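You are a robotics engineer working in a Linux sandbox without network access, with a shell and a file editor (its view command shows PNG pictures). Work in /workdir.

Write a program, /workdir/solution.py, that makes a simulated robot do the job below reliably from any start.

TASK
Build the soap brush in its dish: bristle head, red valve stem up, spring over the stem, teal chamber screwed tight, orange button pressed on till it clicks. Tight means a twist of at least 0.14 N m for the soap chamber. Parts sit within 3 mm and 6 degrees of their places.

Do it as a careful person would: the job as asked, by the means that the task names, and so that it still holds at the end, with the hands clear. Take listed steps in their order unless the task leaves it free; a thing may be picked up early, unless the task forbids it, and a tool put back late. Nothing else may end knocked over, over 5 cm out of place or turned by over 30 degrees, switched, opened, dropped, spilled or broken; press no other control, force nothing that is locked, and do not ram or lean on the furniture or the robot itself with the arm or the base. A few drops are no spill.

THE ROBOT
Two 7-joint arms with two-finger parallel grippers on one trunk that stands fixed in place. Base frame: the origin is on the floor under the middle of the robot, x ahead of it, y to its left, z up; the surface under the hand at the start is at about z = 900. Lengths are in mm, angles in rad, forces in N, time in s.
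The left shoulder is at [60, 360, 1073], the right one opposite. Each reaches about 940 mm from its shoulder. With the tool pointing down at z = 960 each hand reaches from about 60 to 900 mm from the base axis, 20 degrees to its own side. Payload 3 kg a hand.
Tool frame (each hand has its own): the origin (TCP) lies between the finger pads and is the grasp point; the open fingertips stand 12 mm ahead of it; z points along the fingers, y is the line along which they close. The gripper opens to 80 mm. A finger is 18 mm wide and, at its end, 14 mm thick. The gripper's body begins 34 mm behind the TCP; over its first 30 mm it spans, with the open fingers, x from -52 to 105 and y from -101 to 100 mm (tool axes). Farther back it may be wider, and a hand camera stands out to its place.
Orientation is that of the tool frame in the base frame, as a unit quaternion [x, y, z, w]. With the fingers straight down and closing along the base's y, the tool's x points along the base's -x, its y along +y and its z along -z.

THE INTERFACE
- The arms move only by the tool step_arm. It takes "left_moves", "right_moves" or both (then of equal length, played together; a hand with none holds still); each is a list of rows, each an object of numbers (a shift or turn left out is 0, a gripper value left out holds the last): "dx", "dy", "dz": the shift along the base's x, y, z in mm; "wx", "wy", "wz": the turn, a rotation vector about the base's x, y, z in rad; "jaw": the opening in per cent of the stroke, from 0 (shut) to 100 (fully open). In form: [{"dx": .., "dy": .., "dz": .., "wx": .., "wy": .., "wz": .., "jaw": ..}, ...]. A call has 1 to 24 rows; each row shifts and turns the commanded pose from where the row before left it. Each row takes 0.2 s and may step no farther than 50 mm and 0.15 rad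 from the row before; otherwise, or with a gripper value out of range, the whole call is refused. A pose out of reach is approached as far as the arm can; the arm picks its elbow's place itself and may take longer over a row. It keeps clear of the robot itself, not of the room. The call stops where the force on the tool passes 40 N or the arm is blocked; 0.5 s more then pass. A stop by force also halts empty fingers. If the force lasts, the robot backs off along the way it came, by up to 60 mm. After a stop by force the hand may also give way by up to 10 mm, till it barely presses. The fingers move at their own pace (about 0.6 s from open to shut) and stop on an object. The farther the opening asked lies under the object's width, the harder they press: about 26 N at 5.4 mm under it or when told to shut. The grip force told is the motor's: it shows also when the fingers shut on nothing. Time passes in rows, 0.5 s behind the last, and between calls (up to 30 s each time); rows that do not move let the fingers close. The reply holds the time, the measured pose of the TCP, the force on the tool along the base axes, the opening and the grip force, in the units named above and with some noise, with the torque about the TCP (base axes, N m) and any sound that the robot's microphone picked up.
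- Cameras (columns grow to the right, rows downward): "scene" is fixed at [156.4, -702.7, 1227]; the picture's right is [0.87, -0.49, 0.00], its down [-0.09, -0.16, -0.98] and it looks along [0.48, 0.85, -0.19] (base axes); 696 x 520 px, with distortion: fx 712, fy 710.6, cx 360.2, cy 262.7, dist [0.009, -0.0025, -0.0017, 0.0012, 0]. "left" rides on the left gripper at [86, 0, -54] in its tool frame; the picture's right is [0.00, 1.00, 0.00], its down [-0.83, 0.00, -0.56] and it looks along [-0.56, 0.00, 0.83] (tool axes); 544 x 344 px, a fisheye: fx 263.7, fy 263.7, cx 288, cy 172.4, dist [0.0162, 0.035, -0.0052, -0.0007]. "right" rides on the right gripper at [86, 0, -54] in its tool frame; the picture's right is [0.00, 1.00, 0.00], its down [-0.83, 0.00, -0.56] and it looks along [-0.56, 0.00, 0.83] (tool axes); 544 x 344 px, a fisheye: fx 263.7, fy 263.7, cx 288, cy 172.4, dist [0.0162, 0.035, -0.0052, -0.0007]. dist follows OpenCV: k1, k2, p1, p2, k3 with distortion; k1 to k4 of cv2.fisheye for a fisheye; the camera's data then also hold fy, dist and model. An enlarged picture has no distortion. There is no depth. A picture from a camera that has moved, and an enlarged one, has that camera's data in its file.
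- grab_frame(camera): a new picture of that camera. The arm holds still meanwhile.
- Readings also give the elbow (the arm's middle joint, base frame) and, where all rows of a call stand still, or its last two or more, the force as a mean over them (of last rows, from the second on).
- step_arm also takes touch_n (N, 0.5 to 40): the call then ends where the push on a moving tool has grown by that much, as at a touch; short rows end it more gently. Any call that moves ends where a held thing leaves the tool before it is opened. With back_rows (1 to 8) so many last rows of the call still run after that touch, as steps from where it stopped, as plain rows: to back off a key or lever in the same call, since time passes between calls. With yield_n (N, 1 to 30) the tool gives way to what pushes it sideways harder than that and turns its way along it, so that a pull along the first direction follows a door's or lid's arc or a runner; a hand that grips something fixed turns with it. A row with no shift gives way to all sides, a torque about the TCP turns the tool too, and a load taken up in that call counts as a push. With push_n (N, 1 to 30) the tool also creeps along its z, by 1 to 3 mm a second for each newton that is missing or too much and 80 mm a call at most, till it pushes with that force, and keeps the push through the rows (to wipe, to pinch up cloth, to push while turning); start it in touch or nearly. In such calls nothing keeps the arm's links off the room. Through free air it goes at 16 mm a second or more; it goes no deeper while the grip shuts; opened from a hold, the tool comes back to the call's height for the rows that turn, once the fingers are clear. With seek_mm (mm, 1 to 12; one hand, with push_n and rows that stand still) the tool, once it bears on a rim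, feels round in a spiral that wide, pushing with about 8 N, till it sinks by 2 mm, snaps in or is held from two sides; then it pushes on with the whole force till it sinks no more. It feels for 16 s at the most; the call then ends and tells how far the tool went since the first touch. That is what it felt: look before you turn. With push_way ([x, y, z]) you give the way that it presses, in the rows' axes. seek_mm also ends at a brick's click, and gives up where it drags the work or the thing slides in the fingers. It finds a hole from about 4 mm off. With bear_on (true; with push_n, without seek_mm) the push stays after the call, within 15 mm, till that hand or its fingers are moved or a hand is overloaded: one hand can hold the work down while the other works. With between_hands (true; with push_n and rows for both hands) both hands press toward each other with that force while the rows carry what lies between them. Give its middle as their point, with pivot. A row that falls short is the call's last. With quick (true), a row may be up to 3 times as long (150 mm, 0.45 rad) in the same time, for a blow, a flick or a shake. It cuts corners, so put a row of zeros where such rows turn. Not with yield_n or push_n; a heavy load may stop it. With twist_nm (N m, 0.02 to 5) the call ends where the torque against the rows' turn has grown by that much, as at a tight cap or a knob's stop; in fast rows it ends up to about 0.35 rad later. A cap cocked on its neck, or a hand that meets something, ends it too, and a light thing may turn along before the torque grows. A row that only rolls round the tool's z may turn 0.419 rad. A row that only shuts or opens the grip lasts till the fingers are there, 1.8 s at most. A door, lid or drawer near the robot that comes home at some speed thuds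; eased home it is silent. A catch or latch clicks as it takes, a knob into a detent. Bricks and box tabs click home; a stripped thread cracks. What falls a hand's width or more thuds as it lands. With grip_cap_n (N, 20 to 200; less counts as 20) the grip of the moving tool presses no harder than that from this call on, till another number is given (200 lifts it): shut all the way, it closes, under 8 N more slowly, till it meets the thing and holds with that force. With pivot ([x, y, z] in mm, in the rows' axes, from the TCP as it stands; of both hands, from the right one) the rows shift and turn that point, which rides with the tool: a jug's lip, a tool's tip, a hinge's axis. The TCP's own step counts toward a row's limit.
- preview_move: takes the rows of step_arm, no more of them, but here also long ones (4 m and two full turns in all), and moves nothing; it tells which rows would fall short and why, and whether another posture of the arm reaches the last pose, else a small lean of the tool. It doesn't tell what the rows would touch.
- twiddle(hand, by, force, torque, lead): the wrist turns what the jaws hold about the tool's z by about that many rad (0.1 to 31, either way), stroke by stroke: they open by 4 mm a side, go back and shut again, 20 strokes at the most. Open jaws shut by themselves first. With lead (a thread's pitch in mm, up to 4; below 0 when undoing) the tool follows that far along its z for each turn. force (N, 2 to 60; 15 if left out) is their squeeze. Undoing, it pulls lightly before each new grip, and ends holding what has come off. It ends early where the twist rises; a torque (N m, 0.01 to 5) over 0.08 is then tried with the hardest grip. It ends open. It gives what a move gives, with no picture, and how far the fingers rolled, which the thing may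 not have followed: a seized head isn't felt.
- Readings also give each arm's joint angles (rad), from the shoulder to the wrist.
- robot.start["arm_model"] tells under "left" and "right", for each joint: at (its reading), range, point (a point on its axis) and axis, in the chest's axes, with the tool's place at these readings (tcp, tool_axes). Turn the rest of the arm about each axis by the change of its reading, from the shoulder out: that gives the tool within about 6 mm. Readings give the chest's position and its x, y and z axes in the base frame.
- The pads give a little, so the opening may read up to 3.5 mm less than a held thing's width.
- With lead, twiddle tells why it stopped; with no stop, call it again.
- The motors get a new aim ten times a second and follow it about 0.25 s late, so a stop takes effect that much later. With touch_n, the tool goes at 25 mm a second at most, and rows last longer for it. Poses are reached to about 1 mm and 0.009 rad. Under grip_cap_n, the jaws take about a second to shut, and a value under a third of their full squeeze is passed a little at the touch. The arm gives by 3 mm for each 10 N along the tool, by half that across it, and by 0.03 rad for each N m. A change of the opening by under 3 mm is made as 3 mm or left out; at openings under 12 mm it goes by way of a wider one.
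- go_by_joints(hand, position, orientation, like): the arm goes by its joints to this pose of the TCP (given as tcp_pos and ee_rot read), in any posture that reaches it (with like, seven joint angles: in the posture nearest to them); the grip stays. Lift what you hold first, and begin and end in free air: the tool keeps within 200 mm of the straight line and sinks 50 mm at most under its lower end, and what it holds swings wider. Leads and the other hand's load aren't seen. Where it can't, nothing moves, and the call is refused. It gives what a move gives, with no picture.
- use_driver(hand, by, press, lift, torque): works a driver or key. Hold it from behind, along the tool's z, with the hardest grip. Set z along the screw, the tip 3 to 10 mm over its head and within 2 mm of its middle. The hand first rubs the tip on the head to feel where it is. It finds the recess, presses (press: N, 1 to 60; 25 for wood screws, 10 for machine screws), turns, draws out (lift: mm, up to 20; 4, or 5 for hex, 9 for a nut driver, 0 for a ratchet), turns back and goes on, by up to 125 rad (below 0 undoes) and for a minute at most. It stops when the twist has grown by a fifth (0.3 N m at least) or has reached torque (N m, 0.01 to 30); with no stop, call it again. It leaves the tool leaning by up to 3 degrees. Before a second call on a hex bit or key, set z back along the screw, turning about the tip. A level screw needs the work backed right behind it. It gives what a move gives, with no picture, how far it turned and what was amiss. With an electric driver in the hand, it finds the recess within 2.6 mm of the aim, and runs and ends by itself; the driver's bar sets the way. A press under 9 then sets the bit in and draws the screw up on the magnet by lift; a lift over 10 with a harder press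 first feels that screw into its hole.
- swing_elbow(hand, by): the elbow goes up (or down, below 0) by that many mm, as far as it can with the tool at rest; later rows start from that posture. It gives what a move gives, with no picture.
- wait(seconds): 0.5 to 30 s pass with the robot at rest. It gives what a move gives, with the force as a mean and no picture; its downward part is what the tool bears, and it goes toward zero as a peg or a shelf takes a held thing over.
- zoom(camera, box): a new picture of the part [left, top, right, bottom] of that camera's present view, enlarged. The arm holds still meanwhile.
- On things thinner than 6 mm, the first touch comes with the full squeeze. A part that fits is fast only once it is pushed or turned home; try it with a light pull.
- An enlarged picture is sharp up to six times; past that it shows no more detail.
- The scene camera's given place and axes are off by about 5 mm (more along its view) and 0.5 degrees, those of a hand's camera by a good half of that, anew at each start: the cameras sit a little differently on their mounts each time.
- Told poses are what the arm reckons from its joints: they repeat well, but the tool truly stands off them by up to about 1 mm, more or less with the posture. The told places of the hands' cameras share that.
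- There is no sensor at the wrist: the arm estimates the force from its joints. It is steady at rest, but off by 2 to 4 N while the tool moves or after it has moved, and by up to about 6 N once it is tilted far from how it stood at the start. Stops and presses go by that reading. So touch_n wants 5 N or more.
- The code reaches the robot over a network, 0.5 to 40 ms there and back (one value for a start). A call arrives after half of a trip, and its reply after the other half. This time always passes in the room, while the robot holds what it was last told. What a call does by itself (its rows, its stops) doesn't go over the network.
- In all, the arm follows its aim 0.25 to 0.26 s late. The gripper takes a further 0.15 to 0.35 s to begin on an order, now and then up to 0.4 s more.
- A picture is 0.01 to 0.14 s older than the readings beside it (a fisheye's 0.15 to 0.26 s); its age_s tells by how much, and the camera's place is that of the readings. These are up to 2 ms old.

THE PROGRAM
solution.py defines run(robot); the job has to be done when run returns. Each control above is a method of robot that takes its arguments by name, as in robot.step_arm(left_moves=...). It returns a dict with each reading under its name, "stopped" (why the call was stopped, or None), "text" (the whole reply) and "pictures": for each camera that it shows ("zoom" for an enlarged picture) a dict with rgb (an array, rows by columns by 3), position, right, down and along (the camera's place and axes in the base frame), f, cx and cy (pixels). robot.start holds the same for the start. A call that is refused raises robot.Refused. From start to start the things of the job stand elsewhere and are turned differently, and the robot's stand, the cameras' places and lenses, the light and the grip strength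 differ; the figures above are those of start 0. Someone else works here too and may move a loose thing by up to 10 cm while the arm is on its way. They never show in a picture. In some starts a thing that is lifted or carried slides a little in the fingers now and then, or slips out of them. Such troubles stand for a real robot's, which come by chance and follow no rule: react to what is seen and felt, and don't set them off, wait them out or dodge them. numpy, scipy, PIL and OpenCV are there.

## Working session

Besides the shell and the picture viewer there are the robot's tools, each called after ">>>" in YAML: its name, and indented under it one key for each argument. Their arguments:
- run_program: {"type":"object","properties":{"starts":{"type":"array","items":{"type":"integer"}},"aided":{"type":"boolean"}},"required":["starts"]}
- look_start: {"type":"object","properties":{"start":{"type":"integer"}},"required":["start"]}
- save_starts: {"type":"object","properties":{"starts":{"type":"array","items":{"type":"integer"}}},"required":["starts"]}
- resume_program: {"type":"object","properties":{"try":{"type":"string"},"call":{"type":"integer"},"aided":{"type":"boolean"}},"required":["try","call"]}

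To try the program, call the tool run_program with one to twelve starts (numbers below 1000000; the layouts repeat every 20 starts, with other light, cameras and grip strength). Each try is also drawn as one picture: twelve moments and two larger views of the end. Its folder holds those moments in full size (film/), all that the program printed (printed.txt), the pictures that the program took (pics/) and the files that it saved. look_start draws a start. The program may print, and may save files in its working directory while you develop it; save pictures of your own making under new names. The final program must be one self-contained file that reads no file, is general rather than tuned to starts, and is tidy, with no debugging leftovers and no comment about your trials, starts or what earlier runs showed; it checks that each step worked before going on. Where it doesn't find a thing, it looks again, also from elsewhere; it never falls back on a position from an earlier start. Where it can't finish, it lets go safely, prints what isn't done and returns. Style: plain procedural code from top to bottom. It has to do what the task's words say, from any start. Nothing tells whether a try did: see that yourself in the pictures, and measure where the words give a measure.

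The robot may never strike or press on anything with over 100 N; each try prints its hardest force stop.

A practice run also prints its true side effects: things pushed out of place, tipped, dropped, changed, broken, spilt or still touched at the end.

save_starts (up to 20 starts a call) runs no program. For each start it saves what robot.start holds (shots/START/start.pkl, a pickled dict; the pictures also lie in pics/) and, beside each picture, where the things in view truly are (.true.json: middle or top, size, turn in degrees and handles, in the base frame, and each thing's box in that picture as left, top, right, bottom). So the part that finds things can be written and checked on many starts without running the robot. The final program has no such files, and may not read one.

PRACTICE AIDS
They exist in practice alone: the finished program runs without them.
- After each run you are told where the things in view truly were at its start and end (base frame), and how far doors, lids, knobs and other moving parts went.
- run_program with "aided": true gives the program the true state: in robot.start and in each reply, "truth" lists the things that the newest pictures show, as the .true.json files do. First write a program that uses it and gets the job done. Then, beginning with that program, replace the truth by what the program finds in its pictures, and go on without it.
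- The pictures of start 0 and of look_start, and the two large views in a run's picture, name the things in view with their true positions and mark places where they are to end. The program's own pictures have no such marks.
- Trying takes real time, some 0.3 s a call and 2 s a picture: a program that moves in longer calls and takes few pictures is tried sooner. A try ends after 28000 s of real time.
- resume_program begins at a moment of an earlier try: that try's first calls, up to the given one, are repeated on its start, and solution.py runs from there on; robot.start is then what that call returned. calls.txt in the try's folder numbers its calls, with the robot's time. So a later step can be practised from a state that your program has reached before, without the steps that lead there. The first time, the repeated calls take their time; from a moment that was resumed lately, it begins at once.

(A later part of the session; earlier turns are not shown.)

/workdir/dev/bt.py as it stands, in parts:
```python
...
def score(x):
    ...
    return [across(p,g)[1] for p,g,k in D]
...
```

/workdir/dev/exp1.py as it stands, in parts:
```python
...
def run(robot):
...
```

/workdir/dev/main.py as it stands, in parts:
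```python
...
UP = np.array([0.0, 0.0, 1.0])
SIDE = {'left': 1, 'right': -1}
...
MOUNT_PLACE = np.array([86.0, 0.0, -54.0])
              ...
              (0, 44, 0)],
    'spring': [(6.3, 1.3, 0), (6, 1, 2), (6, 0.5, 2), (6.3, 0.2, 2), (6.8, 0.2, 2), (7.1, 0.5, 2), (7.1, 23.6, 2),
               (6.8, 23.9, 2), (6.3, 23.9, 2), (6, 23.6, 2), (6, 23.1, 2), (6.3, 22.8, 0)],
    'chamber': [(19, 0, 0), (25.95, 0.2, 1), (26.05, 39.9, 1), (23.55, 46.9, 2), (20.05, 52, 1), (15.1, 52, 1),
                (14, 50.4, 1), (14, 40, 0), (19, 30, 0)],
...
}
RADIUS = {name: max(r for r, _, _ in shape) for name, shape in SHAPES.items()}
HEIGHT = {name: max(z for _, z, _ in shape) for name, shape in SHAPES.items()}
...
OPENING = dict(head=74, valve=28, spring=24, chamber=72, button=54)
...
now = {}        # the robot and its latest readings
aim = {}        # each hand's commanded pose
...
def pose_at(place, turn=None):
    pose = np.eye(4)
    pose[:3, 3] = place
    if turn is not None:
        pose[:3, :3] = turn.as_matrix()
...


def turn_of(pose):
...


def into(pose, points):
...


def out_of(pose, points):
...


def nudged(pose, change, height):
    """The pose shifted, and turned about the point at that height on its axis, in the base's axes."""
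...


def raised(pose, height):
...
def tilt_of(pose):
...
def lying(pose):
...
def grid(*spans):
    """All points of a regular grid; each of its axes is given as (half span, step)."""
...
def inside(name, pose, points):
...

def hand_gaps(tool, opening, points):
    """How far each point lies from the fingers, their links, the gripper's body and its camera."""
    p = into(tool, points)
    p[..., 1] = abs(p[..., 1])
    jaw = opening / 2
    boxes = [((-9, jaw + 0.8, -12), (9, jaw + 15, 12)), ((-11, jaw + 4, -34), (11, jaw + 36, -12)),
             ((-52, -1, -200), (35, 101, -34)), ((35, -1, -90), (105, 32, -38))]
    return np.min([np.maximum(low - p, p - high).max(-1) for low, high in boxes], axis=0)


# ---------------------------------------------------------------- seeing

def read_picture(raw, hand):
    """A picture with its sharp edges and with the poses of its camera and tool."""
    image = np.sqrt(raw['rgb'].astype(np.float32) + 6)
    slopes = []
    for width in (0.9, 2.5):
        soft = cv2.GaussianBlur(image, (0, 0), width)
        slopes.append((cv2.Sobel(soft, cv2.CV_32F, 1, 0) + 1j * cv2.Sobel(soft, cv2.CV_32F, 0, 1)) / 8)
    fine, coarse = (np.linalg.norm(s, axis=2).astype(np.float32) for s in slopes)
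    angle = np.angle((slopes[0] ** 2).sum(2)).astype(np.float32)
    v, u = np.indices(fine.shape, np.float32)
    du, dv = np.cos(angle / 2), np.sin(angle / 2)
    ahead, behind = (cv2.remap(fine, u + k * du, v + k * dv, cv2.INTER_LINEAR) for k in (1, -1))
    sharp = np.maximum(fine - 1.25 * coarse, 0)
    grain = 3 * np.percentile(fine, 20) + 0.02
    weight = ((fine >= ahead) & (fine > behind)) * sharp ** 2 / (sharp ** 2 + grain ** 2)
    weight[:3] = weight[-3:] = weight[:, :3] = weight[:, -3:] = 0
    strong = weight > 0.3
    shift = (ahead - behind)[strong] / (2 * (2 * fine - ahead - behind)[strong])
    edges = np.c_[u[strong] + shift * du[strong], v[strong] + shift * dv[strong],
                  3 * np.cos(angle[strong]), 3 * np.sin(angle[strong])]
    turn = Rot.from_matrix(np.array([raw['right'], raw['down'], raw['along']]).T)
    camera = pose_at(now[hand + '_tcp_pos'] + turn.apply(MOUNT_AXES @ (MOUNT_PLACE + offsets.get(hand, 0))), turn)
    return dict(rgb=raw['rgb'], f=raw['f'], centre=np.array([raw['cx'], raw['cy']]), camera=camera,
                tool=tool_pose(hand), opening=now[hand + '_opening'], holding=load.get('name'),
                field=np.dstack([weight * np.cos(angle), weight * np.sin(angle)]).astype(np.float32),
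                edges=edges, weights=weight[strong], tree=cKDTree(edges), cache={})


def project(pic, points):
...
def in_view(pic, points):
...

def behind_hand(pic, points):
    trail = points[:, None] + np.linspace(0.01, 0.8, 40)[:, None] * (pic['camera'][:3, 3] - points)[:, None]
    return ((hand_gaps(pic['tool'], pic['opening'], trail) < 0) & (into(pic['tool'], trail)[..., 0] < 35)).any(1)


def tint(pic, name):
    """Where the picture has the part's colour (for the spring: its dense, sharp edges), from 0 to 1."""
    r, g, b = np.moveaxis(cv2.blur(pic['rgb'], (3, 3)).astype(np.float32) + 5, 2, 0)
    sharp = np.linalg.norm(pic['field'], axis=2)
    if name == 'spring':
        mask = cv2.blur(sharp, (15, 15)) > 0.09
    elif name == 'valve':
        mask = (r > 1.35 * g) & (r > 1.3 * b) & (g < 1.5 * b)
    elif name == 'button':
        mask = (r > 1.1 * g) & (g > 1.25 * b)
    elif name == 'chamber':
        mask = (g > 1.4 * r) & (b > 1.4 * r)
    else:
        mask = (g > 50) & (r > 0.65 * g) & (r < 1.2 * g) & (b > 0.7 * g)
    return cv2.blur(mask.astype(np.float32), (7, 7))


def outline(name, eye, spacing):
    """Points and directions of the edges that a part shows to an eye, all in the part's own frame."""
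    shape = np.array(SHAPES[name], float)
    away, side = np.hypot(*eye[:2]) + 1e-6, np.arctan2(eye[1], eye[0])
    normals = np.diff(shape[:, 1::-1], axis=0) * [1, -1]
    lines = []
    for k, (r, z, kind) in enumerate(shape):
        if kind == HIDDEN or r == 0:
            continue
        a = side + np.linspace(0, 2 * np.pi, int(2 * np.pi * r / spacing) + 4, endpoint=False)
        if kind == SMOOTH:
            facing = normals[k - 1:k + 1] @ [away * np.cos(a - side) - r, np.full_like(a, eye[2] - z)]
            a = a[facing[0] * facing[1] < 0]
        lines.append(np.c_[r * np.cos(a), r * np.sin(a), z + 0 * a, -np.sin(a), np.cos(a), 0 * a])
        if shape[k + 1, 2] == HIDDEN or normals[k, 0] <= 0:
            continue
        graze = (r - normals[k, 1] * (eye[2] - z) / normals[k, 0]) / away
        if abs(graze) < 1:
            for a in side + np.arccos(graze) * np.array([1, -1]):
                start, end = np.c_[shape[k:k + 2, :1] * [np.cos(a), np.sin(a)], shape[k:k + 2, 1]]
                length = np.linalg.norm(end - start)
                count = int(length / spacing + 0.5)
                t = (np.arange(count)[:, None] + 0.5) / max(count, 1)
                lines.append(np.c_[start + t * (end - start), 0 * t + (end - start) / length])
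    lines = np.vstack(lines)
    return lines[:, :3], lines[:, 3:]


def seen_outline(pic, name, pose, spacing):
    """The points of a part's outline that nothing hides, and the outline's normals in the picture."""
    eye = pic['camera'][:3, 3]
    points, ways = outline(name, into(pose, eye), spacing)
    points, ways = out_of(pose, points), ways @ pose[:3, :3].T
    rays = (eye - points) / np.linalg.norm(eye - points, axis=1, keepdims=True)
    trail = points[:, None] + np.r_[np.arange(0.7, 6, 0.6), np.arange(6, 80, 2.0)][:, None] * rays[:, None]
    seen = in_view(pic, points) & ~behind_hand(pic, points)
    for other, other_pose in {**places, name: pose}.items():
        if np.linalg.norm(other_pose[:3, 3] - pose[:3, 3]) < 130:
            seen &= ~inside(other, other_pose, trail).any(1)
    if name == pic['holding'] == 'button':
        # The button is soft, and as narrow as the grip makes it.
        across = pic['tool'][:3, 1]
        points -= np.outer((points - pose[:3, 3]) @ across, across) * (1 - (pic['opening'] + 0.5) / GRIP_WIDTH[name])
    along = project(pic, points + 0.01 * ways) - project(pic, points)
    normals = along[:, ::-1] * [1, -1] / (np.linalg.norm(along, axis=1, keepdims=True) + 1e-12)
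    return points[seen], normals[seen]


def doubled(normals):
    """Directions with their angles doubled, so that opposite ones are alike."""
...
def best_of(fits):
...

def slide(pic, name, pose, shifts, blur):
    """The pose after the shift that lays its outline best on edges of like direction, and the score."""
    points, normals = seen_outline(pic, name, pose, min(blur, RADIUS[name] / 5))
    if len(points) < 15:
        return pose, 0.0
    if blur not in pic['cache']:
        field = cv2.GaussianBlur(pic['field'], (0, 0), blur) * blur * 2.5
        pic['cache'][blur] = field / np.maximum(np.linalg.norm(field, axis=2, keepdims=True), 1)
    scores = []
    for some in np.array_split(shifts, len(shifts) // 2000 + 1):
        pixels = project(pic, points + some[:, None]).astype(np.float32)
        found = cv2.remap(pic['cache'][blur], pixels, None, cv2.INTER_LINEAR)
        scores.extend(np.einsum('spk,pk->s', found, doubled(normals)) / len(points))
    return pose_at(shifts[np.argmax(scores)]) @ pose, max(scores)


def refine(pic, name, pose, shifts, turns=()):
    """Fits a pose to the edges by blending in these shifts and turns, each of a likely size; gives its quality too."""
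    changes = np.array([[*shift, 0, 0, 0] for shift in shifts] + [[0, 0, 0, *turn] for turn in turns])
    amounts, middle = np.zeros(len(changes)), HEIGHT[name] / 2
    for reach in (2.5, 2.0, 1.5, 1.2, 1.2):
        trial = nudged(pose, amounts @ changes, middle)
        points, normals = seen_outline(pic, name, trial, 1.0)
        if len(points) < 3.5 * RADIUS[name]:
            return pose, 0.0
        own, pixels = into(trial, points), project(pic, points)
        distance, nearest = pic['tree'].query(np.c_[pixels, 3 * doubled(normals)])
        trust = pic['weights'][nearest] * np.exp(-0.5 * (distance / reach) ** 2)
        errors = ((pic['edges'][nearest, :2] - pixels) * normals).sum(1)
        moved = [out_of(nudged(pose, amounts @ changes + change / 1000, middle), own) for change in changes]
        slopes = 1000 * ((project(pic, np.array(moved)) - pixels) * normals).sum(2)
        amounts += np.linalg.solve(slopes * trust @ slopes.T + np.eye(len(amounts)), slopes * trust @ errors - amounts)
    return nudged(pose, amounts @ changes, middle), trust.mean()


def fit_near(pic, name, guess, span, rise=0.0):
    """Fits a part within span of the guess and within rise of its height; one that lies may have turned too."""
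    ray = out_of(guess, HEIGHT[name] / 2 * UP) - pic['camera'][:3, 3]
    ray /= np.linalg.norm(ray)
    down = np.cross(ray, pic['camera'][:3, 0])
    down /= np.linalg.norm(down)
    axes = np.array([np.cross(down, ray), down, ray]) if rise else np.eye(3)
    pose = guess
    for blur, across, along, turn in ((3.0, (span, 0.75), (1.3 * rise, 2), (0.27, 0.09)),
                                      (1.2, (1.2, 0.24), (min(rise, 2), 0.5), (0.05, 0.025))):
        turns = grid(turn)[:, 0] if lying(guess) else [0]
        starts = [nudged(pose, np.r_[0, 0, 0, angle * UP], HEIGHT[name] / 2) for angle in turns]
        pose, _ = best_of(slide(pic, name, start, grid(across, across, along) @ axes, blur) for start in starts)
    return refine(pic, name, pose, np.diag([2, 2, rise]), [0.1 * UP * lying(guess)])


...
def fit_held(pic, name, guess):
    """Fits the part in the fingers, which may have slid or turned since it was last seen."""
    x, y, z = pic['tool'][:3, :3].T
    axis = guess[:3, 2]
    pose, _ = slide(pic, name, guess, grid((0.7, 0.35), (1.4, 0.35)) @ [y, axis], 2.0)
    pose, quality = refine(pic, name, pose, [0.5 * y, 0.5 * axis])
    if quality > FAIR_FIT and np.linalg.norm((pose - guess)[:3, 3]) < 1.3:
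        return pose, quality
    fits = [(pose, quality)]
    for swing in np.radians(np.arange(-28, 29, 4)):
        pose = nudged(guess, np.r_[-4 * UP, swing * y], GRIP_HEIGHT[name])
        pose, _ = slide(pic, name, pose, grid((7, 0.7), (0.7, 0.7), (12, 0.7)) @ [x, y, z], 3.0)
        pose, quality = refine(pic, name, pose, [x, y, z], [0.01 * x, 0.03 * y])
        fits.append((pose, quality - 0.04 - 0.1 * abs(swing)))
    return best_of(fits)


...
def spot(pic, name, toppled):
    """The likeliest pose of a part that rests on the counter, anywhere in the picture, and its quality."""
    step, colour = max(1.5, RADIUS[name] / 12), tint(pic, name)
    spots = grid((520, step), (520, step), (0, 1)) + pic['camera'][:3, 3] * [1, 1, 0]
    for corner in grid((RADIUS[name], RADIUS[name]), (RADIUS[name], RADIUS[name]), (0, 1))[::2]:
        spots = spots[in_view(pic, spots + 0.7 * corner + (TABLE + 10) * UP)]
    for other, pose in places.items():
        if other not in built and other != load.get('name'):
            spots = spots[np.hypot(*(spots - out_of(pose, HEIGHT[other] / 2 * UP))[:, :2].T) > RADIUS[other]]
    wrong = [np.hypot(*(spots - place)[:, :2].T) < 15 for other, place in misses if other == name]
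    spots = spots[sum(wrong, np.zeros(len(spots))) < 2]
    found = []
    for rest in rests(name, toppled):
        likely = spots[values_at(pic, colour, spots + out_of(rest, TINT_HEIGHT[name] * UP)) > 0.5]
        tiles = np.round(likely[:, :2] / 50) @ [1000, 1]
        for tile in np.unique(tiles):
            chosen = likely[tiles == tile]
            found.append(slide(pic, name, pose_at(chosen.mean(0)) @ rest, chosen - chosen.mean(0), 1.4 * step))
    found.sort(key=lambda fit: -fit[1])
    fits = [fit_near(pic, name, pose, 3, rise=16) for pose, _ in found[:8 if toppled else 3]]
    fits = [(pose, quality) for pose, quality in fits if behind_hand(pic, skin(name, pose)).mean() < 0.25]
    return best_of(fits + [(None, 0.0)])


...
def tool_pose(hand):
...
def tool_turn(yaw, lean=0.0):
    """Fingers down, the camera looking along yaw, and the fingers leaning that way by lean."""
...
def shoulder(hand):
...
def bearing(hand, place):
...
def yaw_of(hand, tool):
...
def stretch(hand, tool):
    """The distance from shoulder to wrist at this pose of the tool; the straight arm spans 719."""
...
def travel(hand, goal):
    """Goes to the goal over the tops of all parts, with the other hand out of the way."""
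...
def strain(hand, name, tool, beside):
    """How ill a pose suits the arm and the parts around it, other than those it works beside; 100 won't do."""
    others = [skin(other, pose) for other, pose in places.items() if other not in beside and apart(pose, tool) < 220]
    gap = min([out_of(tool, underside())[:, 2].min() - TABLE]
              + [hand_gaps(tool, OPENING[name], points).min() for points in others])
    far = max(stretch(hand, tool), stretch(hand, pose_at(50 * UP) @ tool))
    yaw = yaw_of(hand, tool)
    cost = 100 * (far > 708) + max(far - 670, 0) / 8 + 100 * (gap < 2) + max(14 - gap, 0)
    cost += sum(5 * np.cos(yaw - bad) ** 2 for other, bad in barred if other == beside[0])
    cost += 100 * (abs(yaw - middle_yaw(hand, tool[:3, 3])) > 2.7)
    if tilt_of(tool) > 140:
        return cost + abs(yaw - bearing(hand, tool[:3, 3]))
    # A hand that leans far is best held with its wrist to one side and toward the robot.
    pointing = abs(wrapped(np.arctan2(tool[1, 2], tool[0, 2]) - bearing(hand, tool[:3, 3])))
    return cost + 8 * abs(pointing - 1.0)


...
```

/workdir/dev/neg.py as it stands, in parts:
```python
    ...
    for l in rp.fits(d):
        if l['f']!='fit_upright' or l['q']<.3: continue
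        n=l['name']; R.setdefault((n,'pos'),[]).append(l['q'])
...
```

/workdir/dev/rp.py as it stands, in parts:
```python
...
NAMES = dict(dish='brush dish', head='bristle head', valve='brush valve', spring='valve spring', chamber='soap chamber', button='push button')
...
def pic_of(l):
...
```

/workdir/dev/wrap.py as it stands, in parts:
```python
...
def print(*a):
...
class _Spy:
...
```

View /tmp/a.png

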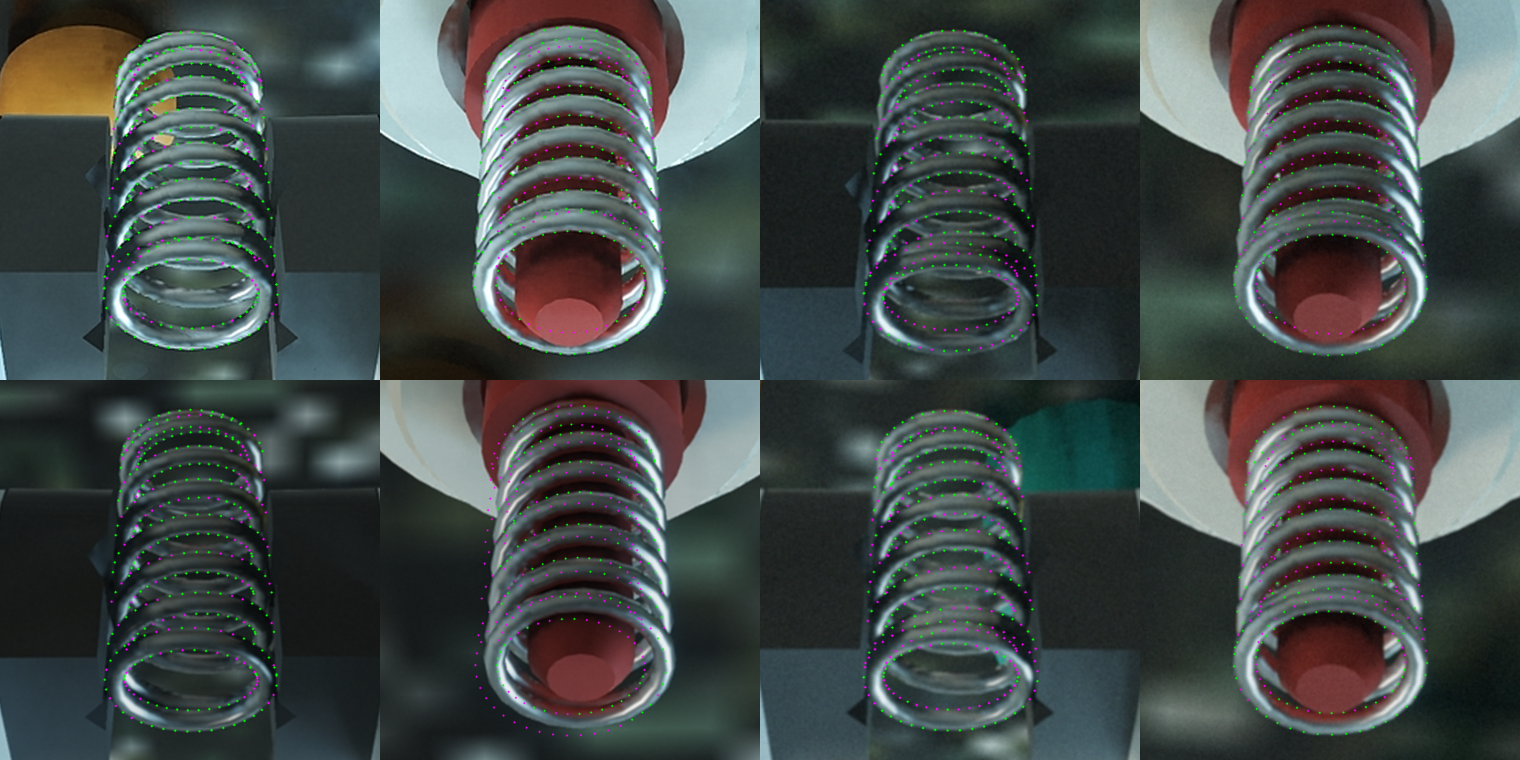

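```bash
cd /workdir && cp dev/main.py dev/main_v2.py && python3 - <<'E'
s=open('dev/main.py').read()
def rep(a,b,n=1):
    global s
    assert s.count(a)==n,(a,s.count(a)); s=s.replace(a,b)
rep("""    'spring': [(6.3, 1.3, 0), (6, 1, 2), (6, 0.5, 2), (6.3, 0.2, 2), (6.8, 0.2, 2), (7.1, 0.5, 2), (7.1, 23.6, 2),
               (6.8, 23.9, 2), (6.3, 23.9, 2), (6, 23.6, 2), (6, 23.1, 2), (6.3, 22.8, 0)],
""","""    'spring': [(5.6, 0, 0), (7.2, 0, 0), (7.2, 24, 0), (5.6, 24, 0)],
""")
rep("RADIUS = {name","COILS, WIRE_RADIUS = 6, 0.8\nRADIUS = {name")
rep('''def outline(name, eye, spacing):''','''def wire_outline(eye, spacing):
    """Both edges of the spring's wire: on its near side, and all round the closed end that faces the eye."""
    radius, ends = RADIUS['spring'] - WIRE_RADIUS, [WIRE_RADIUS, HEIGHT['spring'] - WIRE_RADIUS]
    turn = np.arange(-1, COILS + 1, spacing / (2 * np.pi * radius))
    wire = np.c_[radius * np.cos(2 * np.pi * turn), radius * np.sin(2 * np.pi * turn), np.interp(turn, [0, COILS], ends)]
    ways, rays = np.gradient(wire, axis=0) / spacing, eye - wire
    across = np.cross(ways, rays)
    across *= WIRE_RADIUS / np.linalg.norm(across, axis=1, keepdims=True)
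    seen = ((wire * rays)[:, :2].sum(1) > 0) | ((turn > COILS) if rays[-1, 2] > 0 else (turn < 0) & (eye[2] < 0))
    return np.vstack([(wire + across)[seen], (wire - across)[seen]]), np.vstack([ways[seen]] * 2)


def outline(name, eye, spacing):''')
rep('''in the part's own frame."""
    shape =''','''in the part's own frame."""
    if name == 'spring':
        return wire_outline(eye, spacing)
    shape =''')
rep("""        if np.linalg.norm(other_pose[:3, 3] - pose[:3, 3]) < 130:""","""        if np.linalg.norm(other_pose[:3, 3] - pose[:3, 3]) < 130 and not name == other == 'spring':""")
a=s.index("def slide("); b=s.index("def refine(")
s=s[:a]+'''def slide(pic, name, start, shifts, blur):
    """The pose after the shift that lays its outline best on edges of like direction, and the score."""
    if blur not in pic['cache']:
        field = cv2.GaussianBlur(pic['field'], (0, 0), blur) * blur * 2.5
        pic['cache'][blur] = field / np.maximum(np.linalg.norm(field, axis=2, keepdims=True), 1)
    fits = [(start, 0.0)]
    for spin in range(0, 360, 60 if name == 'spring' else 360):
        pose = start @ pose_at(0, Rot.from_euler('z', spin, degrees=True))
        points, normals = seen_outline(pic, name, pose, min(blur, RADIUS[name] / 4))
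        for some in np.array_split(shifts, len(shifts) // 2000 + 1) if len(points) > 15 else []:
            pixels = project(pic, points + some[:, None]).astype(np.float32)
            found = cv2.remap(pic['cache'][blur], pixels, None, cv2.INTER_LINEAR)
            scores = np.einsum('spk,pk->s', found, doubled(normals)) / len(points)
            fits.append((pose_at(some[scores.argmax()]) @ pose, scores.max()))
    return best_of(fits)


'''+s[b:]
rep("""    changes = np.array([[*shift""","""    turns = [*turns, 0.3 * pose[:3, 2] * (name == 'spring')]
    changes = np.array([[*shift""")
open('dev/main.py','w').write(s)
E
cat > dev/sp2.py <<'E'
import sys,time; sys.path.insert(0,'dev')
from rp import *
mode=sys.argv[1]
for d in sys.argv[2:]:
    seen=set()
    for l in fits(d):
        if l['name']!='spring' or (l['n'],l['f']) in seen or (l['f']=='spot')!=(mode=='spot'): continue
        seen.add((l['n'],l['f']))
        t=l['truth'].get(NAMES['spring']); pic=pic_of(l); t0=time.time()
        c=np.array(t['centre']); inv=M.in_view(pic,c[None])[0]
        a,k=l['args'],l['kw']
        pose,q=getattr(M,l['f'])(pic,'spring',*a,**k)
        if pose is None: 
            if inv: print(d[5:],l['n'],'MISS')
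            continue
        mid=M.out_of(pose,12*M.UP); e=mid-c
        if mode=='spot' and not inv and q<.3: continue
        print(d[5:],l['n'],l['f'],'in' if inv else '--',f"q{q:.2f} (old {l['q']:.2f}) t{M.tilt_of(pose):.0f}/{t['tilt']} err",e.round(1),f'{time.time()-t0:.1f}s',flush=True)
E
(timeout 560 python3 dev/sp2.py near runs/02[01]_* > /tmp/o1.txt 2>&1 &) ; timeout 560 python3 dev/sp2.py spot runs/021_start17 runs/020_* runs/021_start1[459] > /tmp/o2.txt 2>&1; cat /tmp/o1.txt /tmp/o2.txt
```

```text
020_start1 61 fit_near in q0.50 (old 0.62) t0/0 err [ 0.1 -0.6 -0.2] 0.3s
020_start1 65 fit_near in q0.53 (old 0.53) t0/0 err [ 0.1 -0.3 -0.2] 0.3s
020_start1 69 fit_near in q0.50 (old 0.56) t0/0 err [ 0.1 -0.5 -0.2] 0.3s
020_start1 75 fit_held in q0.43 (old 0.48) t0/0 err [-0.2 -0.5 -0.4] 0.1s
020_start1 80 fit_askew in q0.47 (old 0.55) t0/0 err [-0.3  0.  -0.2] 0.7s
020_start8 55 fit_near in q0.39 (old 0.50) t0/0 err [-0.  -0.9 -0.2] 0.2s
020_start8 59 fit_near in q0.43 (old 0.52) t0/0 err [-0.1 -0.8 -0.2] 0.2s
020_start8 63 fit_near in q0.42 (old 0.46) t0/0 err [ 0.2 -0.2 -0.2] 0.2s
020_start8 69 fit_held in q0.31 (old 0.45) t0/0 err [ 0.6 -0.7 -0. ] 0.1s
020_start8 74 fit_askew in q0.41 (old 0.46) t0/0 err [-0.3 -0.1 -0.3] 7.3s
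021_start14 47 fit_near in q0.46 (old 0.55) t0/0 err [ 0.   0.9 -0.2] 0.2s
021_start14 49 fit_near in q0.44 (old 0.55) t0/0 err [-0.1  1.  -0.2] 0.2s
021_start14 51 fit_near in q0.48 (old 0.55) t0/0 err [-0.1  1.  -0.2] 0.2s
021_start14 57 fit_held in q0.44 (old 0.45) t0/0 err [0.6 1.4 0.5] 0.1s
021_start14 62 fit_askew in q0.47 (old 0.44) t0/0 err [ 0.6  0.7 -0.7] 0.6s
021_start15 57 fit_near in q0.48 (old 0.54) t0/0 err [ 0.6 -0.5 -0.2] 0.2s
021_start15 61 fit_near in q0.43 (old 0.46) t0/0 err [ 0.3 -1.1 -0.2] 0.2s
021_start15 65 fit_near in q0.46 (old 0.49) t0/0 err [ 0.6 -0.3 -0.2] 0.3s
021_start15 71 fit_held in q0.35 (old 0.40) t0/0 err [ 0.4 -0.1 -0. ] 0.1s
021_start15 76 fit_askew in q0.39 (old 0.45) t0/0 err [ 0.6 -0.  -0.4] 7.1s
021_start16 45 fit_near in q0.27 (old 0.35) t0/0 err [-0.2  0.1 -0.2] 0.2s
021_start16 49 fit_near in q0.31 (old 0.34) t0/0 err [-0.1 -0.3 -0.2] 0.2s
021_start16 53 fit_near in q0.27 (old 0.31) t0/0 err [-0.   0.6 -0.2] 0.2s
021_start16 59 fit_held in q0.49 (old 0.49) t0/0 err [-0.2 -0.1 -0.2] 0.1s
021_start16 64 fit_askew in q0.48 (old 0.44) t0/0 err [ 0.6 -0.1 -0.4] 0.5s
021_start17 47 fit_near in q0.45 (old 0.52) t0/0 err [-1.3  0.1 -0.2] 0.2s
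021_start17 58 fit_askew -- q0.06 (old 0.19) t0/90 err [-135.4   99.8   52.3] 8.1s
021_start17 122 fit_near -- q0.02 (old 0.06) t90/90 err [-152.7  -10.    17.5] 1.2s
021_start17 128 fit_askew -- q0.05 (old 0.18) t0/90 err [-132.4   96.5   47. ] 7.3s
021_start17 138 fit_near -- q0.10 (old 0.32) t90/90 err [-121.9  -40.2    0.1] 1.2s
021_start17 140 fit_near -- q0.06 (old 0.24) t90/90 err [-107.6  -56.     0.1] 1.0s
021_start17 146 fit_askew -- q0.06 (old 0.10) t0/90 err [-134.6   94.4   47.7] 7.1s
021_start18 74 fit_near in q0.42 (old 0.55) t0/0 err [ 0.8  0.7 -0.2] 0.2s
021_start18 81 fit_near in q0.51 (old 0.42) t0/0 err [ 1.3 -0.8 -0.2] 0.2s
021_start18 83 fit_near in q0.50 (old 0.40) t0/0 err [ 1.2 -1.1 -0.2] 0.2s
021_start18 89 fit_held in q0.38 (old 0.43) t0/0 err [ 1.8 -0.8  0. ] 0.1s
021_start18 94 fit_askew in q0.37 (old 0.37) t0/0 err [-0.4 -0.   0.5] 7.0s
021_start19 55 fit_near in q0.48 (old 0.61) t0/0 err [ 0.1  0.5 -0.2] 0.2s
021_start19 61 fit_held in q0.42 (old 0.57) t0/0 err [-0.   0.   0.7] 0.1s
021_start19 66 fit_askew in q0.51 (old 0.55) t0/0 err [ 0.6 -0.4 -0.4] 0.6s
021_start17 3 spot in q0.48 (old 0.67) t0/0 err [ 1.6 -1.8 -0.9] 1.8s
021_start17 61 spot in q0.43 (old 0.29) t90/90 err [  8.1  -7.5 -13.1] 14.0s
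021_start17 67 spot in q0.39 (old 0.30) t90/90 err [-3.3 -2.3 -6.9] 10.0s
021_start17 68 spot in q0.42 (old 0.32) t90/90 err [-3.1 -2.1 -6.3] 14.8s
021_start17 77 spot in q0.40 (old 0.38) t90/90 err [ 5.4  1.1 -7. ] 16.6s
021_start17 78 spot -- q0.32 (old 0.40) t90/90 err [ -29.6 -113.6  -20.7] 21.2s
021_start17 79 spot in q0.38 (old 0.36) t90/90 err [  8.1   1.8 -13.7] 23.9s
021_start17 88 spot in q0.40 (old 0.31) t90/90 err [ 3.  -6.5 -8.9] 14.8s
021_start17 89 spot in q0.45 (old 0.34) t90/90 err [ 2.2 -4.6 -5.4] 19.1s
021_start17 95 spot in q0.35 (old 0.34) t90/90 err [ 10.3 -16.6 -23.3] 21.4s
```

```bash
cd /workdir && cat > /tmp/p.py <<'E'
import sys,time,cProfile,pstats; sys.path.insert(0,'dev')
from rp import *
L=fits('runs/021_start17')
l=[l for l in L if l['n']==79][0]; pic=pic_of(l)
cProfile.run("M.spot(pic,'spring',True)",'/tmp/prof')
pstats.Stats('/tmp/prof').sort_stats('cumtime').print_stats(14)
E
python3 /tmp/p.py | tail -22 | cut -c1-150
```

```text
         1343569 function calls (1343369 primitive calls) in 22.731 seconds

   Ordered by: cumulative time
   List reduced from 227 to 14 due to restriction <14>

   ncalls  tottime  percall  cumtime  percall filename:lineno(function)
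        1    0.000    0.000   22.731   22.731 {built-in method builtins.exec}
        1    0.000    0.000   22.731   22.731 <string>:1(<module>)
        1    0.063    0.063   22.731   22.731 /workdir/dev/main.py:406(spot)
      494    2.891    0.006   22.250    0.045 /workdir/dev/main.py:311(slide)
        8    0.001    0.000   11.715    1.464 /workdir/dev/main.py:348(fit_near)
  511/415    0.001    0.000   11.478    0.028 /workdir/dev/main.py:307(best_of)
  512/416    0.003    0.000   11.477    0.028 {built-in method builtins.max}
      112    0.002    0.000   11.474    0.102 /workdir/dev/main.py:360(<genexpr>)
     3004    0.813    0.000   11.323    0.004 /workdir/dev/main.py:282(seen_outline)
     3012    0.547    0.000    7.035    0.002 /workdir/dev/main.py:218(behind_hand)
    12093    4.177    0.000    6.405    0.001 /workdir/dev/main.py:202(project)
     3012    1.604    0.001    6.128    0.002 /workdir/dev/main.py:162(hand_gaps)
    42793    4.466    0.000    4.466    0.000 {method 'reduce' of 'numpy.ufunc' objects}
    15012    0.023    0.000    4.152    0.000 {method 'max' of 'numpy.ndarray' objects}
```

```bash
cd /workdir && python3 - <<'E'
s=open('dev/main.py').read()
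def rep(a,b,n=1):
    global s
    assert s.count(a)==n,(a,s.count(a)); s=s.replace(a,b)
def cut(a,b,new):
    global s
    i=s.index(a); j=s.index(b,i); s=s[:i]+new+s[j:]
cut("def hand_gaps(","# ---------------------------------------------------------------- seeing",'''def hand_boxes(opening):
    """The corners of boxes round one finger, its link, the gripper's body, the camera and the wrist."""
    jaw = opening / 2
    return np.array([[(-9, jaw + 0.8, -12), (9, jaw + 15, 12)], [(-11, jaw + 4, -34), (11, jaw + 36, -12)],
                     [(-52, -1, -110), (35, 101, -34)], [(35, -1, -90), (105, 32, -38)],
                     [(-60, -1, -270), (60, 60, -110)]])


def hand_gap(tool, opening, points):
    """How near the hand comes to any of these points."""
    p = into(tool, points)
    p[:, 1] = abs(p[:, 1])
    return min(np.maximum(low - p, p - high).max(1).min() for low, high in hand_boxes(opening))


''')
cut("def behind_hand(","def tint(",'''def behind_hand(pic, points):
    rays = into(pic['tool'], points) - MOUNT_PLACE
    rays[:, 1] = abs(rays[:, 1])
    crossings = (hand_boxes(pic['opening'])[:3, ..., None] - MOUNT_PLACE[:, None]) / (rays.T + 1e-9)
    enter, leave = crossings.min(1).max(1), crossings.max(1).min(1)
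    return ((0 < enter) & (enter < np.minimum(leave, 1))).any(0)


''')
rep("""    trail = points[:, None] + np.r_[np.arange(0.7, 6, 0.6), np.arange(6, 80, 2.0)][:, None] * rays[:, None]
    seen = in_view(pic, points) & ~behind_hand(pic, points)
""","""    steps = np.r_[np.arange(0.7, 6, 0.6), np.arange(6, 80, 2.0)]
    seen = in_view(pic, points) & ~behind_hand(pic, points)
""")
rep("""            seen &= ~inside(other, other_pose, trail).any(1)""","""            seen &= ~inside(other, other_pose, points + steps[:, None, None] * rays).any(0)""")
cut("def slide(","def refine(",'''def spins(name, pose):
    """The pose turned about its own axis, which matters for the spring alone."""
    return [pose @ pose_at(0, Rot.from_euler('z', angle)) for angle in np.arange(6 if name == 'spring' else 1) * 1.05]


def slide(pic, name, poses, shifts, blur):
    """The pose and shift that together lay the outline best on edges of like direction, and the score."""
    if blur not in pic['cache']:
        field = cv2.GaussianBlur(pic['field'], (0, 0), blur) * blur * 2.5
        pic['cache'][blur] = field / np.maximum(np.linalg.norm(field, axis=2, keepdims=True), 1)
    fits, moves = [(poses[0], 0.0)], (shifts @ pic['camera'][:3, :3]).T.astype(np.float32)
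    for pose in poses:
        points, normals = seen_outline(pic, name, pose, min(blur, RADIUS[name] / 4))
        if len(points) > 15:
            x, y, z = into(pic['camera'], points).T.astype(np.float32)[:, None] + moves[..., None]
            u, v = x * pic['f'] / z + pic['centre'][0], y * pic['f'] / z + pic['centre'][1]
            found = cv2.remap(pic['cache'][blur], u, v, cv2.INTER_LINEAR)
            scores = found.reshape(len(shifts), -1) @ doubled(normals).ravel().astype(np.float32) / len(points)
            fits.append((pose_at(shifts[scores.argmax()]) @ pose, scores.max()))
    return best_of(fits)


''')
rep("f=raw['f'], centre=np.array([raw['cx'], raw['cy']])","f=float(raw['f']), centre=(float(raw['cx']), float(raw['cy']))")
rep("""        turns = grid(turn)[:, 0] if lying(guess) else [0]
        starts = [nudged(pose, np.r_[0, 0, 0, angle * UP], HEIGHT[name] / 2) for angle in turns]
        pose, _ = best_of(slide(pic, name, start, grid(across, across, along) @ axes, blur) for start in starts)
""","""        starts = [nudged(spun, np.r_[0, 0, 0, angle * UP], HEIGHT[name] / 2)
                  for spun in spins(name, pose) for angle in (grid(turn)[:, 0] if lying(guess) else [0])]
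        pose, _ = slide(pic, name, starts, grid(across, across, along) @ axes, blur)
""")
rep("slide(pic, name, guess, grid((0.7","slide(pic, name, spins(name, guess), grid((0.7")
rep("slide(pic, name, pose, grid((7, 0.7)","slide(pic, name, spins(name, pose), grid((7, 0.7)")
rep("slide(pic, name, pose_at(chosen.mean(0)) @ rest,","slide(pic, name, [pose_at(chosen.mean(0)) @ rest],")
rep("[hand_gaps(tool, OPENING[name], points).min() for","[hand_gap(tool, OPENING[name], points) for")
open('dev/main.py','w').write(s)
E
python3 /tmp/p.py | tail -22 | cut -c1-150
```

```text
         434920 function calls (434912 primitive calls) in 6.075 seconds

   Ordered by: cumulative time
   List reduced from 215 to 14 due to restriction <14>

   ncalls  tottime  percall  cumtime  percall filename:lineno(function)
        1    0.000    0.000    6.075    6.075 {built-in method builtins.exec}
        1    0.000    0.000    6.075    6.075 <string>:1(<module>)
        1    0.061    0.061    6.075    6.075 /workdir/dev/main.py:419(spot)
      414    3.316    0.008    5.760    0.014 /workdir/dev/main.py:324(slide)
        8    0.002    0.000    4.966    0.621 /workdir/dev/main.py:361(fit_near)
     1014    0.172    0.000    1.287    0.001 /workdir/dev/main.py:290(seen_outline)
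      974    1.056    0.001    1.056    0.001 {remap}
     1339    0.287    0.000    0.450    0.000 /workdir/dev/main.py:132(inside)
     1014    0.002    0.000    0.322    0.000 /workdir/dev/main.py:260(outline)
     1014    0.086    0.000    0.320    0.000 /workdir/dev/main.py:248(wire_outline)
     7548    0.187    0.000    0.187    0.000 /workdir/dev/main.py:81(into)
    13506    0.163    0.000    0.163    0.000 {method 'reduce' of 'numpy.ufunc' objects}
     1022    0.042    0.000    0.138    0.000 /workdir/dev/main.py:223(behind_hand)
     3159    0.081    0.000    0.131    0.000 /workdir/dev/main.py:207(project)
```

```bash
cd /workdir && cat > dev/exp2.py <<'E'

def rows_to(hand, start, goal, step=30.0, turn=0.14):
    yaws = yaw_of(hand, start), yaw_of(hand, goal)
    leans = [Rot.from_euler('z', -yaw) * turn_of(pose) for yaw, pose in zip(yaws, (start, goal))]
    lean, shift = (leans[1] * leans[0].inv()).as_rotvec(), goal[:3, 3] - start[:3, 3]
    count = int(max(np.linalg.norm(shift) / step, np.hypot(yaws[1] - yaws[0], np.linalg.norm(lean)) / turn)) + 1
    turns = [Rot.from_euler('z', yaws[0] + t * (yaws[1] - yaws[0])) * Rot.from_rotvec(t * lean) * leans[0]
             for t in np.linspace(0, 1, count + 1)]
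    return [dict(zip(('dx', 'dy', 'dz', 'wx', 'wy', 'wz'), np.r_[shift / count, (b * a.inv()).as_rotvec()].tolist()))
            for a, b in zip(turns, turns[1:])]

def run(robot):
    now.update(robot.start, robot=_Spy(robot))
    aim.update({hand: tool_pose(hand) for hand in SIDE})
    hand = 'left'
    shown = set()
    for xy in ((409, 26), (424, 150), (581, -94), (520, 60), (694, 104), (560, -165)):
        c = np.array([*xy, 1030.0])
        b = bearing(hand, c)
        line = ''
        for k, off in enumerate(range(-210, 120, 15)):
            yaw = b + np.radians(off)
            if k % 2 == 0 or 1:
                try: travel(hand, pose_at(c, tool_turn(b + np.radians(np.clip(off, -195, 105)))))
                except Trouble: pass
            up = pose_at(c, tool_turn(yaw, np.radians(-78))); down = raised(up, 974)
            r = robot.preview_move(left_moves=rows_to(hand, aim[hand], up, 400, .3) + rows_to(hand, up, down, 400, .3))
            ok = 'every row is in reach' in r['text']
            line += f" {off}:{'Y' if ok else 'n'}{stretch(hand, down):.0f}"
            if len(shown) < 4 and (not ok or not shown): shown.add((xy, off)); _b.print(xy, off, r['text'][:420], [k for k in r if k not in now])
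        _b.print(xy, 'R', round(np.hypot(*(c - shoulder(hand))[:2])), line)
E
cat dev/main.py dev/wrap.py dev/exp2.py > solution.py
```

```text
(no output)
```

>>> run_program:
  starts: [17]

```text
start 17: the program ran to its end; ended at 227 s after 271 calls; force stops 0; side effects: none; picture: runs/024_start17/film.png
truly, at the start (base frame, mm): brush dish middle [436.0, 16.0, 908.0], turned -51.0 degrees; bristle head middle [384.0, 112.0, 923.0], turned -40.0 degrees; brush valve middle [347.0, 64.0, 922.0], turned -91.0 degrees; valve spring middle [608.0, -97.0, 912.0], turned 150.0 degrees; soap chamber middle [547.0, -23.0, 926.0], turned -84.0 degrees; push button middle [517.0, 122.0, 912.0], turned -163.0 degrees; kitchen scale tare button middle [620.0, 154.0, 919.0], slid to -0.0 (shut 0.0, open 2.0); kitchen scale middle [636.0, 255.0, 909.0], turned -42.0 degrees; dish cloth middle [790.0, 51.0, 904.0], its own corners [[656.0, 51.0, 903.0], [790.0, -82.0, 904.0], [922.0, 54.0, 903.0], [790.0, 182.0, 903.0]], 100% lying open; kitchen roll middle [785.0, 460.0, 1024.0], turned -45.0 degrees; milk jug middle [834.0, 304.0, 950.0], turned -135.0 degrees; blender speed dial middle [896.0, 147.0, 985.0], turned to 0.0 degrees (shut 0.0, open 120.0)
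truly, at the end (base frame, mm): brush dish middle [436.0, 16.0, 908.0], turned -51.0 degrees; bristle head middle [384.0, 112.0, 923.0], turned -40.0 degrees; brush valve middle [347.0, 64.0, 922.0], turned -91.0 degrees; valve spring middle [608.0, -97.0, 912.0], turned 150.0 degrees; soap chamber middle [547.0, -23.0, 926.0], turned -84.0 degrees; push button middle [517.0, 122.0, 912.0], turned -163.0 degrees; dish cloth middle [790.0, 51.0, 904.0], its own corners [[656.0, 51.0, 903.0], [790.0, -82.0, 904.0], [922.0, 54.0, 903.0], [790.0, 182.0, 903.0]], 100% lying open; kitchen scale tare button middle [620.0, 154.0, 919.0], slid to -0.0 (shut 0.0, open 2.0); mug of coffee middle [937.0, -102.0, 947.0], turned -75.0 degrees; kitchen scale middle [636.0, 255.0, 909.0], turned -42.0 degrees
truly, parts that move: kitchen scale tare button slides from 0 (shut) to 2 (open) mm: -0 at the start, -0 to -0 on the way, -0 at the end; blender speed dial turns from 0 (shut) to 120 (open) degrees: 0 at the start, 0 to 0 on the way, 0 at the end; dial turns from 0 (shut) to 355 (open) degrees: 0 at the start, 0 to 0 on the way, 0 at the end
(409, 26) -210 every row is in reach ['every row is in reach']
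(409, 26) -195 left hand would fall short: row 6 (row 6: joint 2, 5 at its end (1 is at the shoulder); short by 21.0 mm and 0.017 rad; another posture of the arm reaches the last pose) ['left hand would fall short']
(409, 26) -180 left hand would fall short: row 6 (row 6: joint 5 at its end (1 is at the shoulder); short by 54.0 mm and 0.035 rad; no clear posture reaches the last pose from here; it does with the tool turned by [0.035, -0.035, 0.262] rad about the base axes) ['left hand would fall short']
(409, 26) R 483  -210:Y271 -195:n273 -180:n298 -165:Y273 -150:Y271 -135:Y294 -120:Y337 -105:Y389 -90:Y446 -75:Y501 -60:Y552 -45:Y597 -30:Y633 -15:Y658 0:Y668 15:Y658 30:Y633 45:Y597 60:Y552 75:Y501 90:Y446 105:Y389
(424, 150) -195 left hand would fall short: row 6 (row 6: joint 2, 5 at its end (1 is at the shoulder); short by 20.0 mm and 0.017 rad; another posture of the arm reaches the last pose) ['left hand would fall short']
(424, 150) R 420  -210:Y210 -195:n212 -180:n238 -165:Y212 -150:Y210 -135:Y236 -120:Y280 -105:Y334 -90:Y391 -75:Y445 -60:Y495 -45:Y538 -30:Y573 -15:Y596 0:Y605 15:Y596 30:Y573 45:Y538 60:Y495 75:Y445 90:Y391 105:Y334
(581, -94) R 691  -210:Y475 -195:Y476 -180:n491 -165:Y476 -150:Y475 -135:Y496 -120:Y533 -105:Y582 -90:Y638 -75:Y694 -60:n748 -45:n797 -30:n836 -15:n865 0:n876 15:n865 30:n836 45:n797 60:n748 75:Y694 90:Y638 105:Y582
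(520, 60) R 549  -210:Y335 -195:n337 -180:n358 -165:Y337 -150:Y335 -135:Y358 -120:Y398 -105:Y449 -90:Y505 -75:Y561 -60:Y614 -45:Y660 -30:Y698 -15:n724 0:n734 15:n724 30:Y698 45:Y660 60:Y614 75:Y561 90:Y505 105:Y449
(694, 104) R 684  -210:Y468 -195:Y469 -180:n484 -165:Y469 -150:Y468 -135:Y488 -120:Y526 -105:Y575 -90:Y631 -75:Y687 -60:n741 -45:n789 -30:n829 -15:n857 0:n868 15:n857 30:n829 45:n789 60:n741 75:Y687 90:Y631 105:Y575
(560, -165) R 725  -210:Y509 -195:Y510 -180:n524 -165:Y510 -150:Y509 -135:Y529 -120:Y566 -105:Y615 -90:Y670 -75:n727 -60:n781 -45:n829 -30:n870 -15:n898 0:n910 15:n898 30:n870 45:n829 60:n781 75:n727 90:Y670 105:Y615
```

```bash
cd /workdir
cat > dev/qs.py <<'E'
import sys; sys.path.insert(0,'dev')
from rp import *
from collections import defaultdict
S=defaultdict(lambda:[[],[]])
for d in sys.argv[1:]:
    try: L=fits(d)
    except Exception: continue
    for l in L:
        t=l['truth'].get(NAMES[l['name']])
        if l['pose'] is None or not t: continue
        mid=M.out_of(l['pose'],M.HEIGHT[l['name']]/2*M.UP); e=np.linalg.norm(mid-t['centre'])
        f=l['f'].replace('fit_upright','fit_near')
        if f=='fit_near' and l['name'] in l['built']: f='built'
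        if e<(16 if f=='spot' else 5) : S[l['name'],f][0].append(l['q'])
        elif e>25: S[l['name'],f][1].append(l['q'])
for k in sorted(S):
    a,b=S[k]
    print(f'{k[0]:8s}{k[1]:10s}',len(a),np.percentile(a,[0,10,50,90]) if a else '','false',len(b),np.percentile(b,[50,90,99,100]) if b else '')
E
python3 dev/qs.py runs/01[789]_* runs/02[01]_*
```

```text
button  built      25 [0.42 0.78 0.86 0.89] false 0 
button  fit_askew  8 [0.73 0.74 0.85 0.9 ] false 1 [0.21 0.21 0.21 0.21]
button  fit_held   16 [0.4  0.47 0.59 0.68] false 0 
button  fit_near   21 [0.28 0.67 0.82 0.88] false 4 [0.05 0.06 0.06 0.06]
button  spot       24 [0.74 0.77 0.87 0.91] false 17 [0.28 0.57 0.59 0.59]
chamber built      110 [0.38 0.46 0.57 0.64] false 2 [0.13 0.14 0.15 0.15]
chamber fit_askew  6 [0.38 0.45 0.56 0.62] false 1 [0.14 0.14 0.14 0.14]
chamber fit_held   19 [0.31 0.39 0.51 0.59] false 0 
chamber fit_near   18 [0.47 0.51 0.58 0.67] false 0 
chamber spot       27 [0.42 0.46 0.58 0.67] false 229 [0.13 0.23 0.26 0.29]
dish    fit_near   160 [0.44 0.51 0.64 0.75] false 0 
dish    spot       30 [0.27 0.39 0.5  0.59] false 31 [0.08 0.17 0.24 0.26]
head    built      58 [0.31 0.36 0.46 0.55] false 0 
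head    fit_askew  17 [0.39 0.46 0.48 0.58] false 15 [0.06 0.07 0.1  0.1 ]
head    fit_held   21 [0.33 0.39 0.51 0.55] false 0 
head    fit_near   21 [0.43 0.47 0.54 0.62] false 19 [0.05 0.06 0.07 0.07]
head    spot       26 [0.11 0.38 0.48 0.56] false 204 [0.16 0.39 0.51 0.64]
spring  built      12 [0.45 0.47 0.51 0.56] false 0 
spring  fit_askew  7 [0.37 0.41 0.45 0.55] false 3 [0.18 0.19 0.19 0.19]
spring  fit_held   19 [0.4  0.43 0.48 0.52] false 0 
spring  fit_near   39 [0.31 0.38 0.47 0.55] false 6 [0.25 0.32 0.32 0.32]
spring  spot       30 [0.29 0.4  0.66 0.72] false 203 [0.3  0.43 0.61 0.82]
valve   built      31 [0.44 0.47 0.54 0.63] false 0 
valve   fit_askew  16 [0.49 0.51 0.53 0.64] false 0 
valve   fit_held   26 [0.32 0.42 0.53 0.57] false 0 
valve   fit_near   21 [0.53 0.57 0.68 0.73] false 0 
valve   spot       28 [0.21 0.4  0.55 0.68] false 134 [0.1  0.16 0.28 0.47]
```

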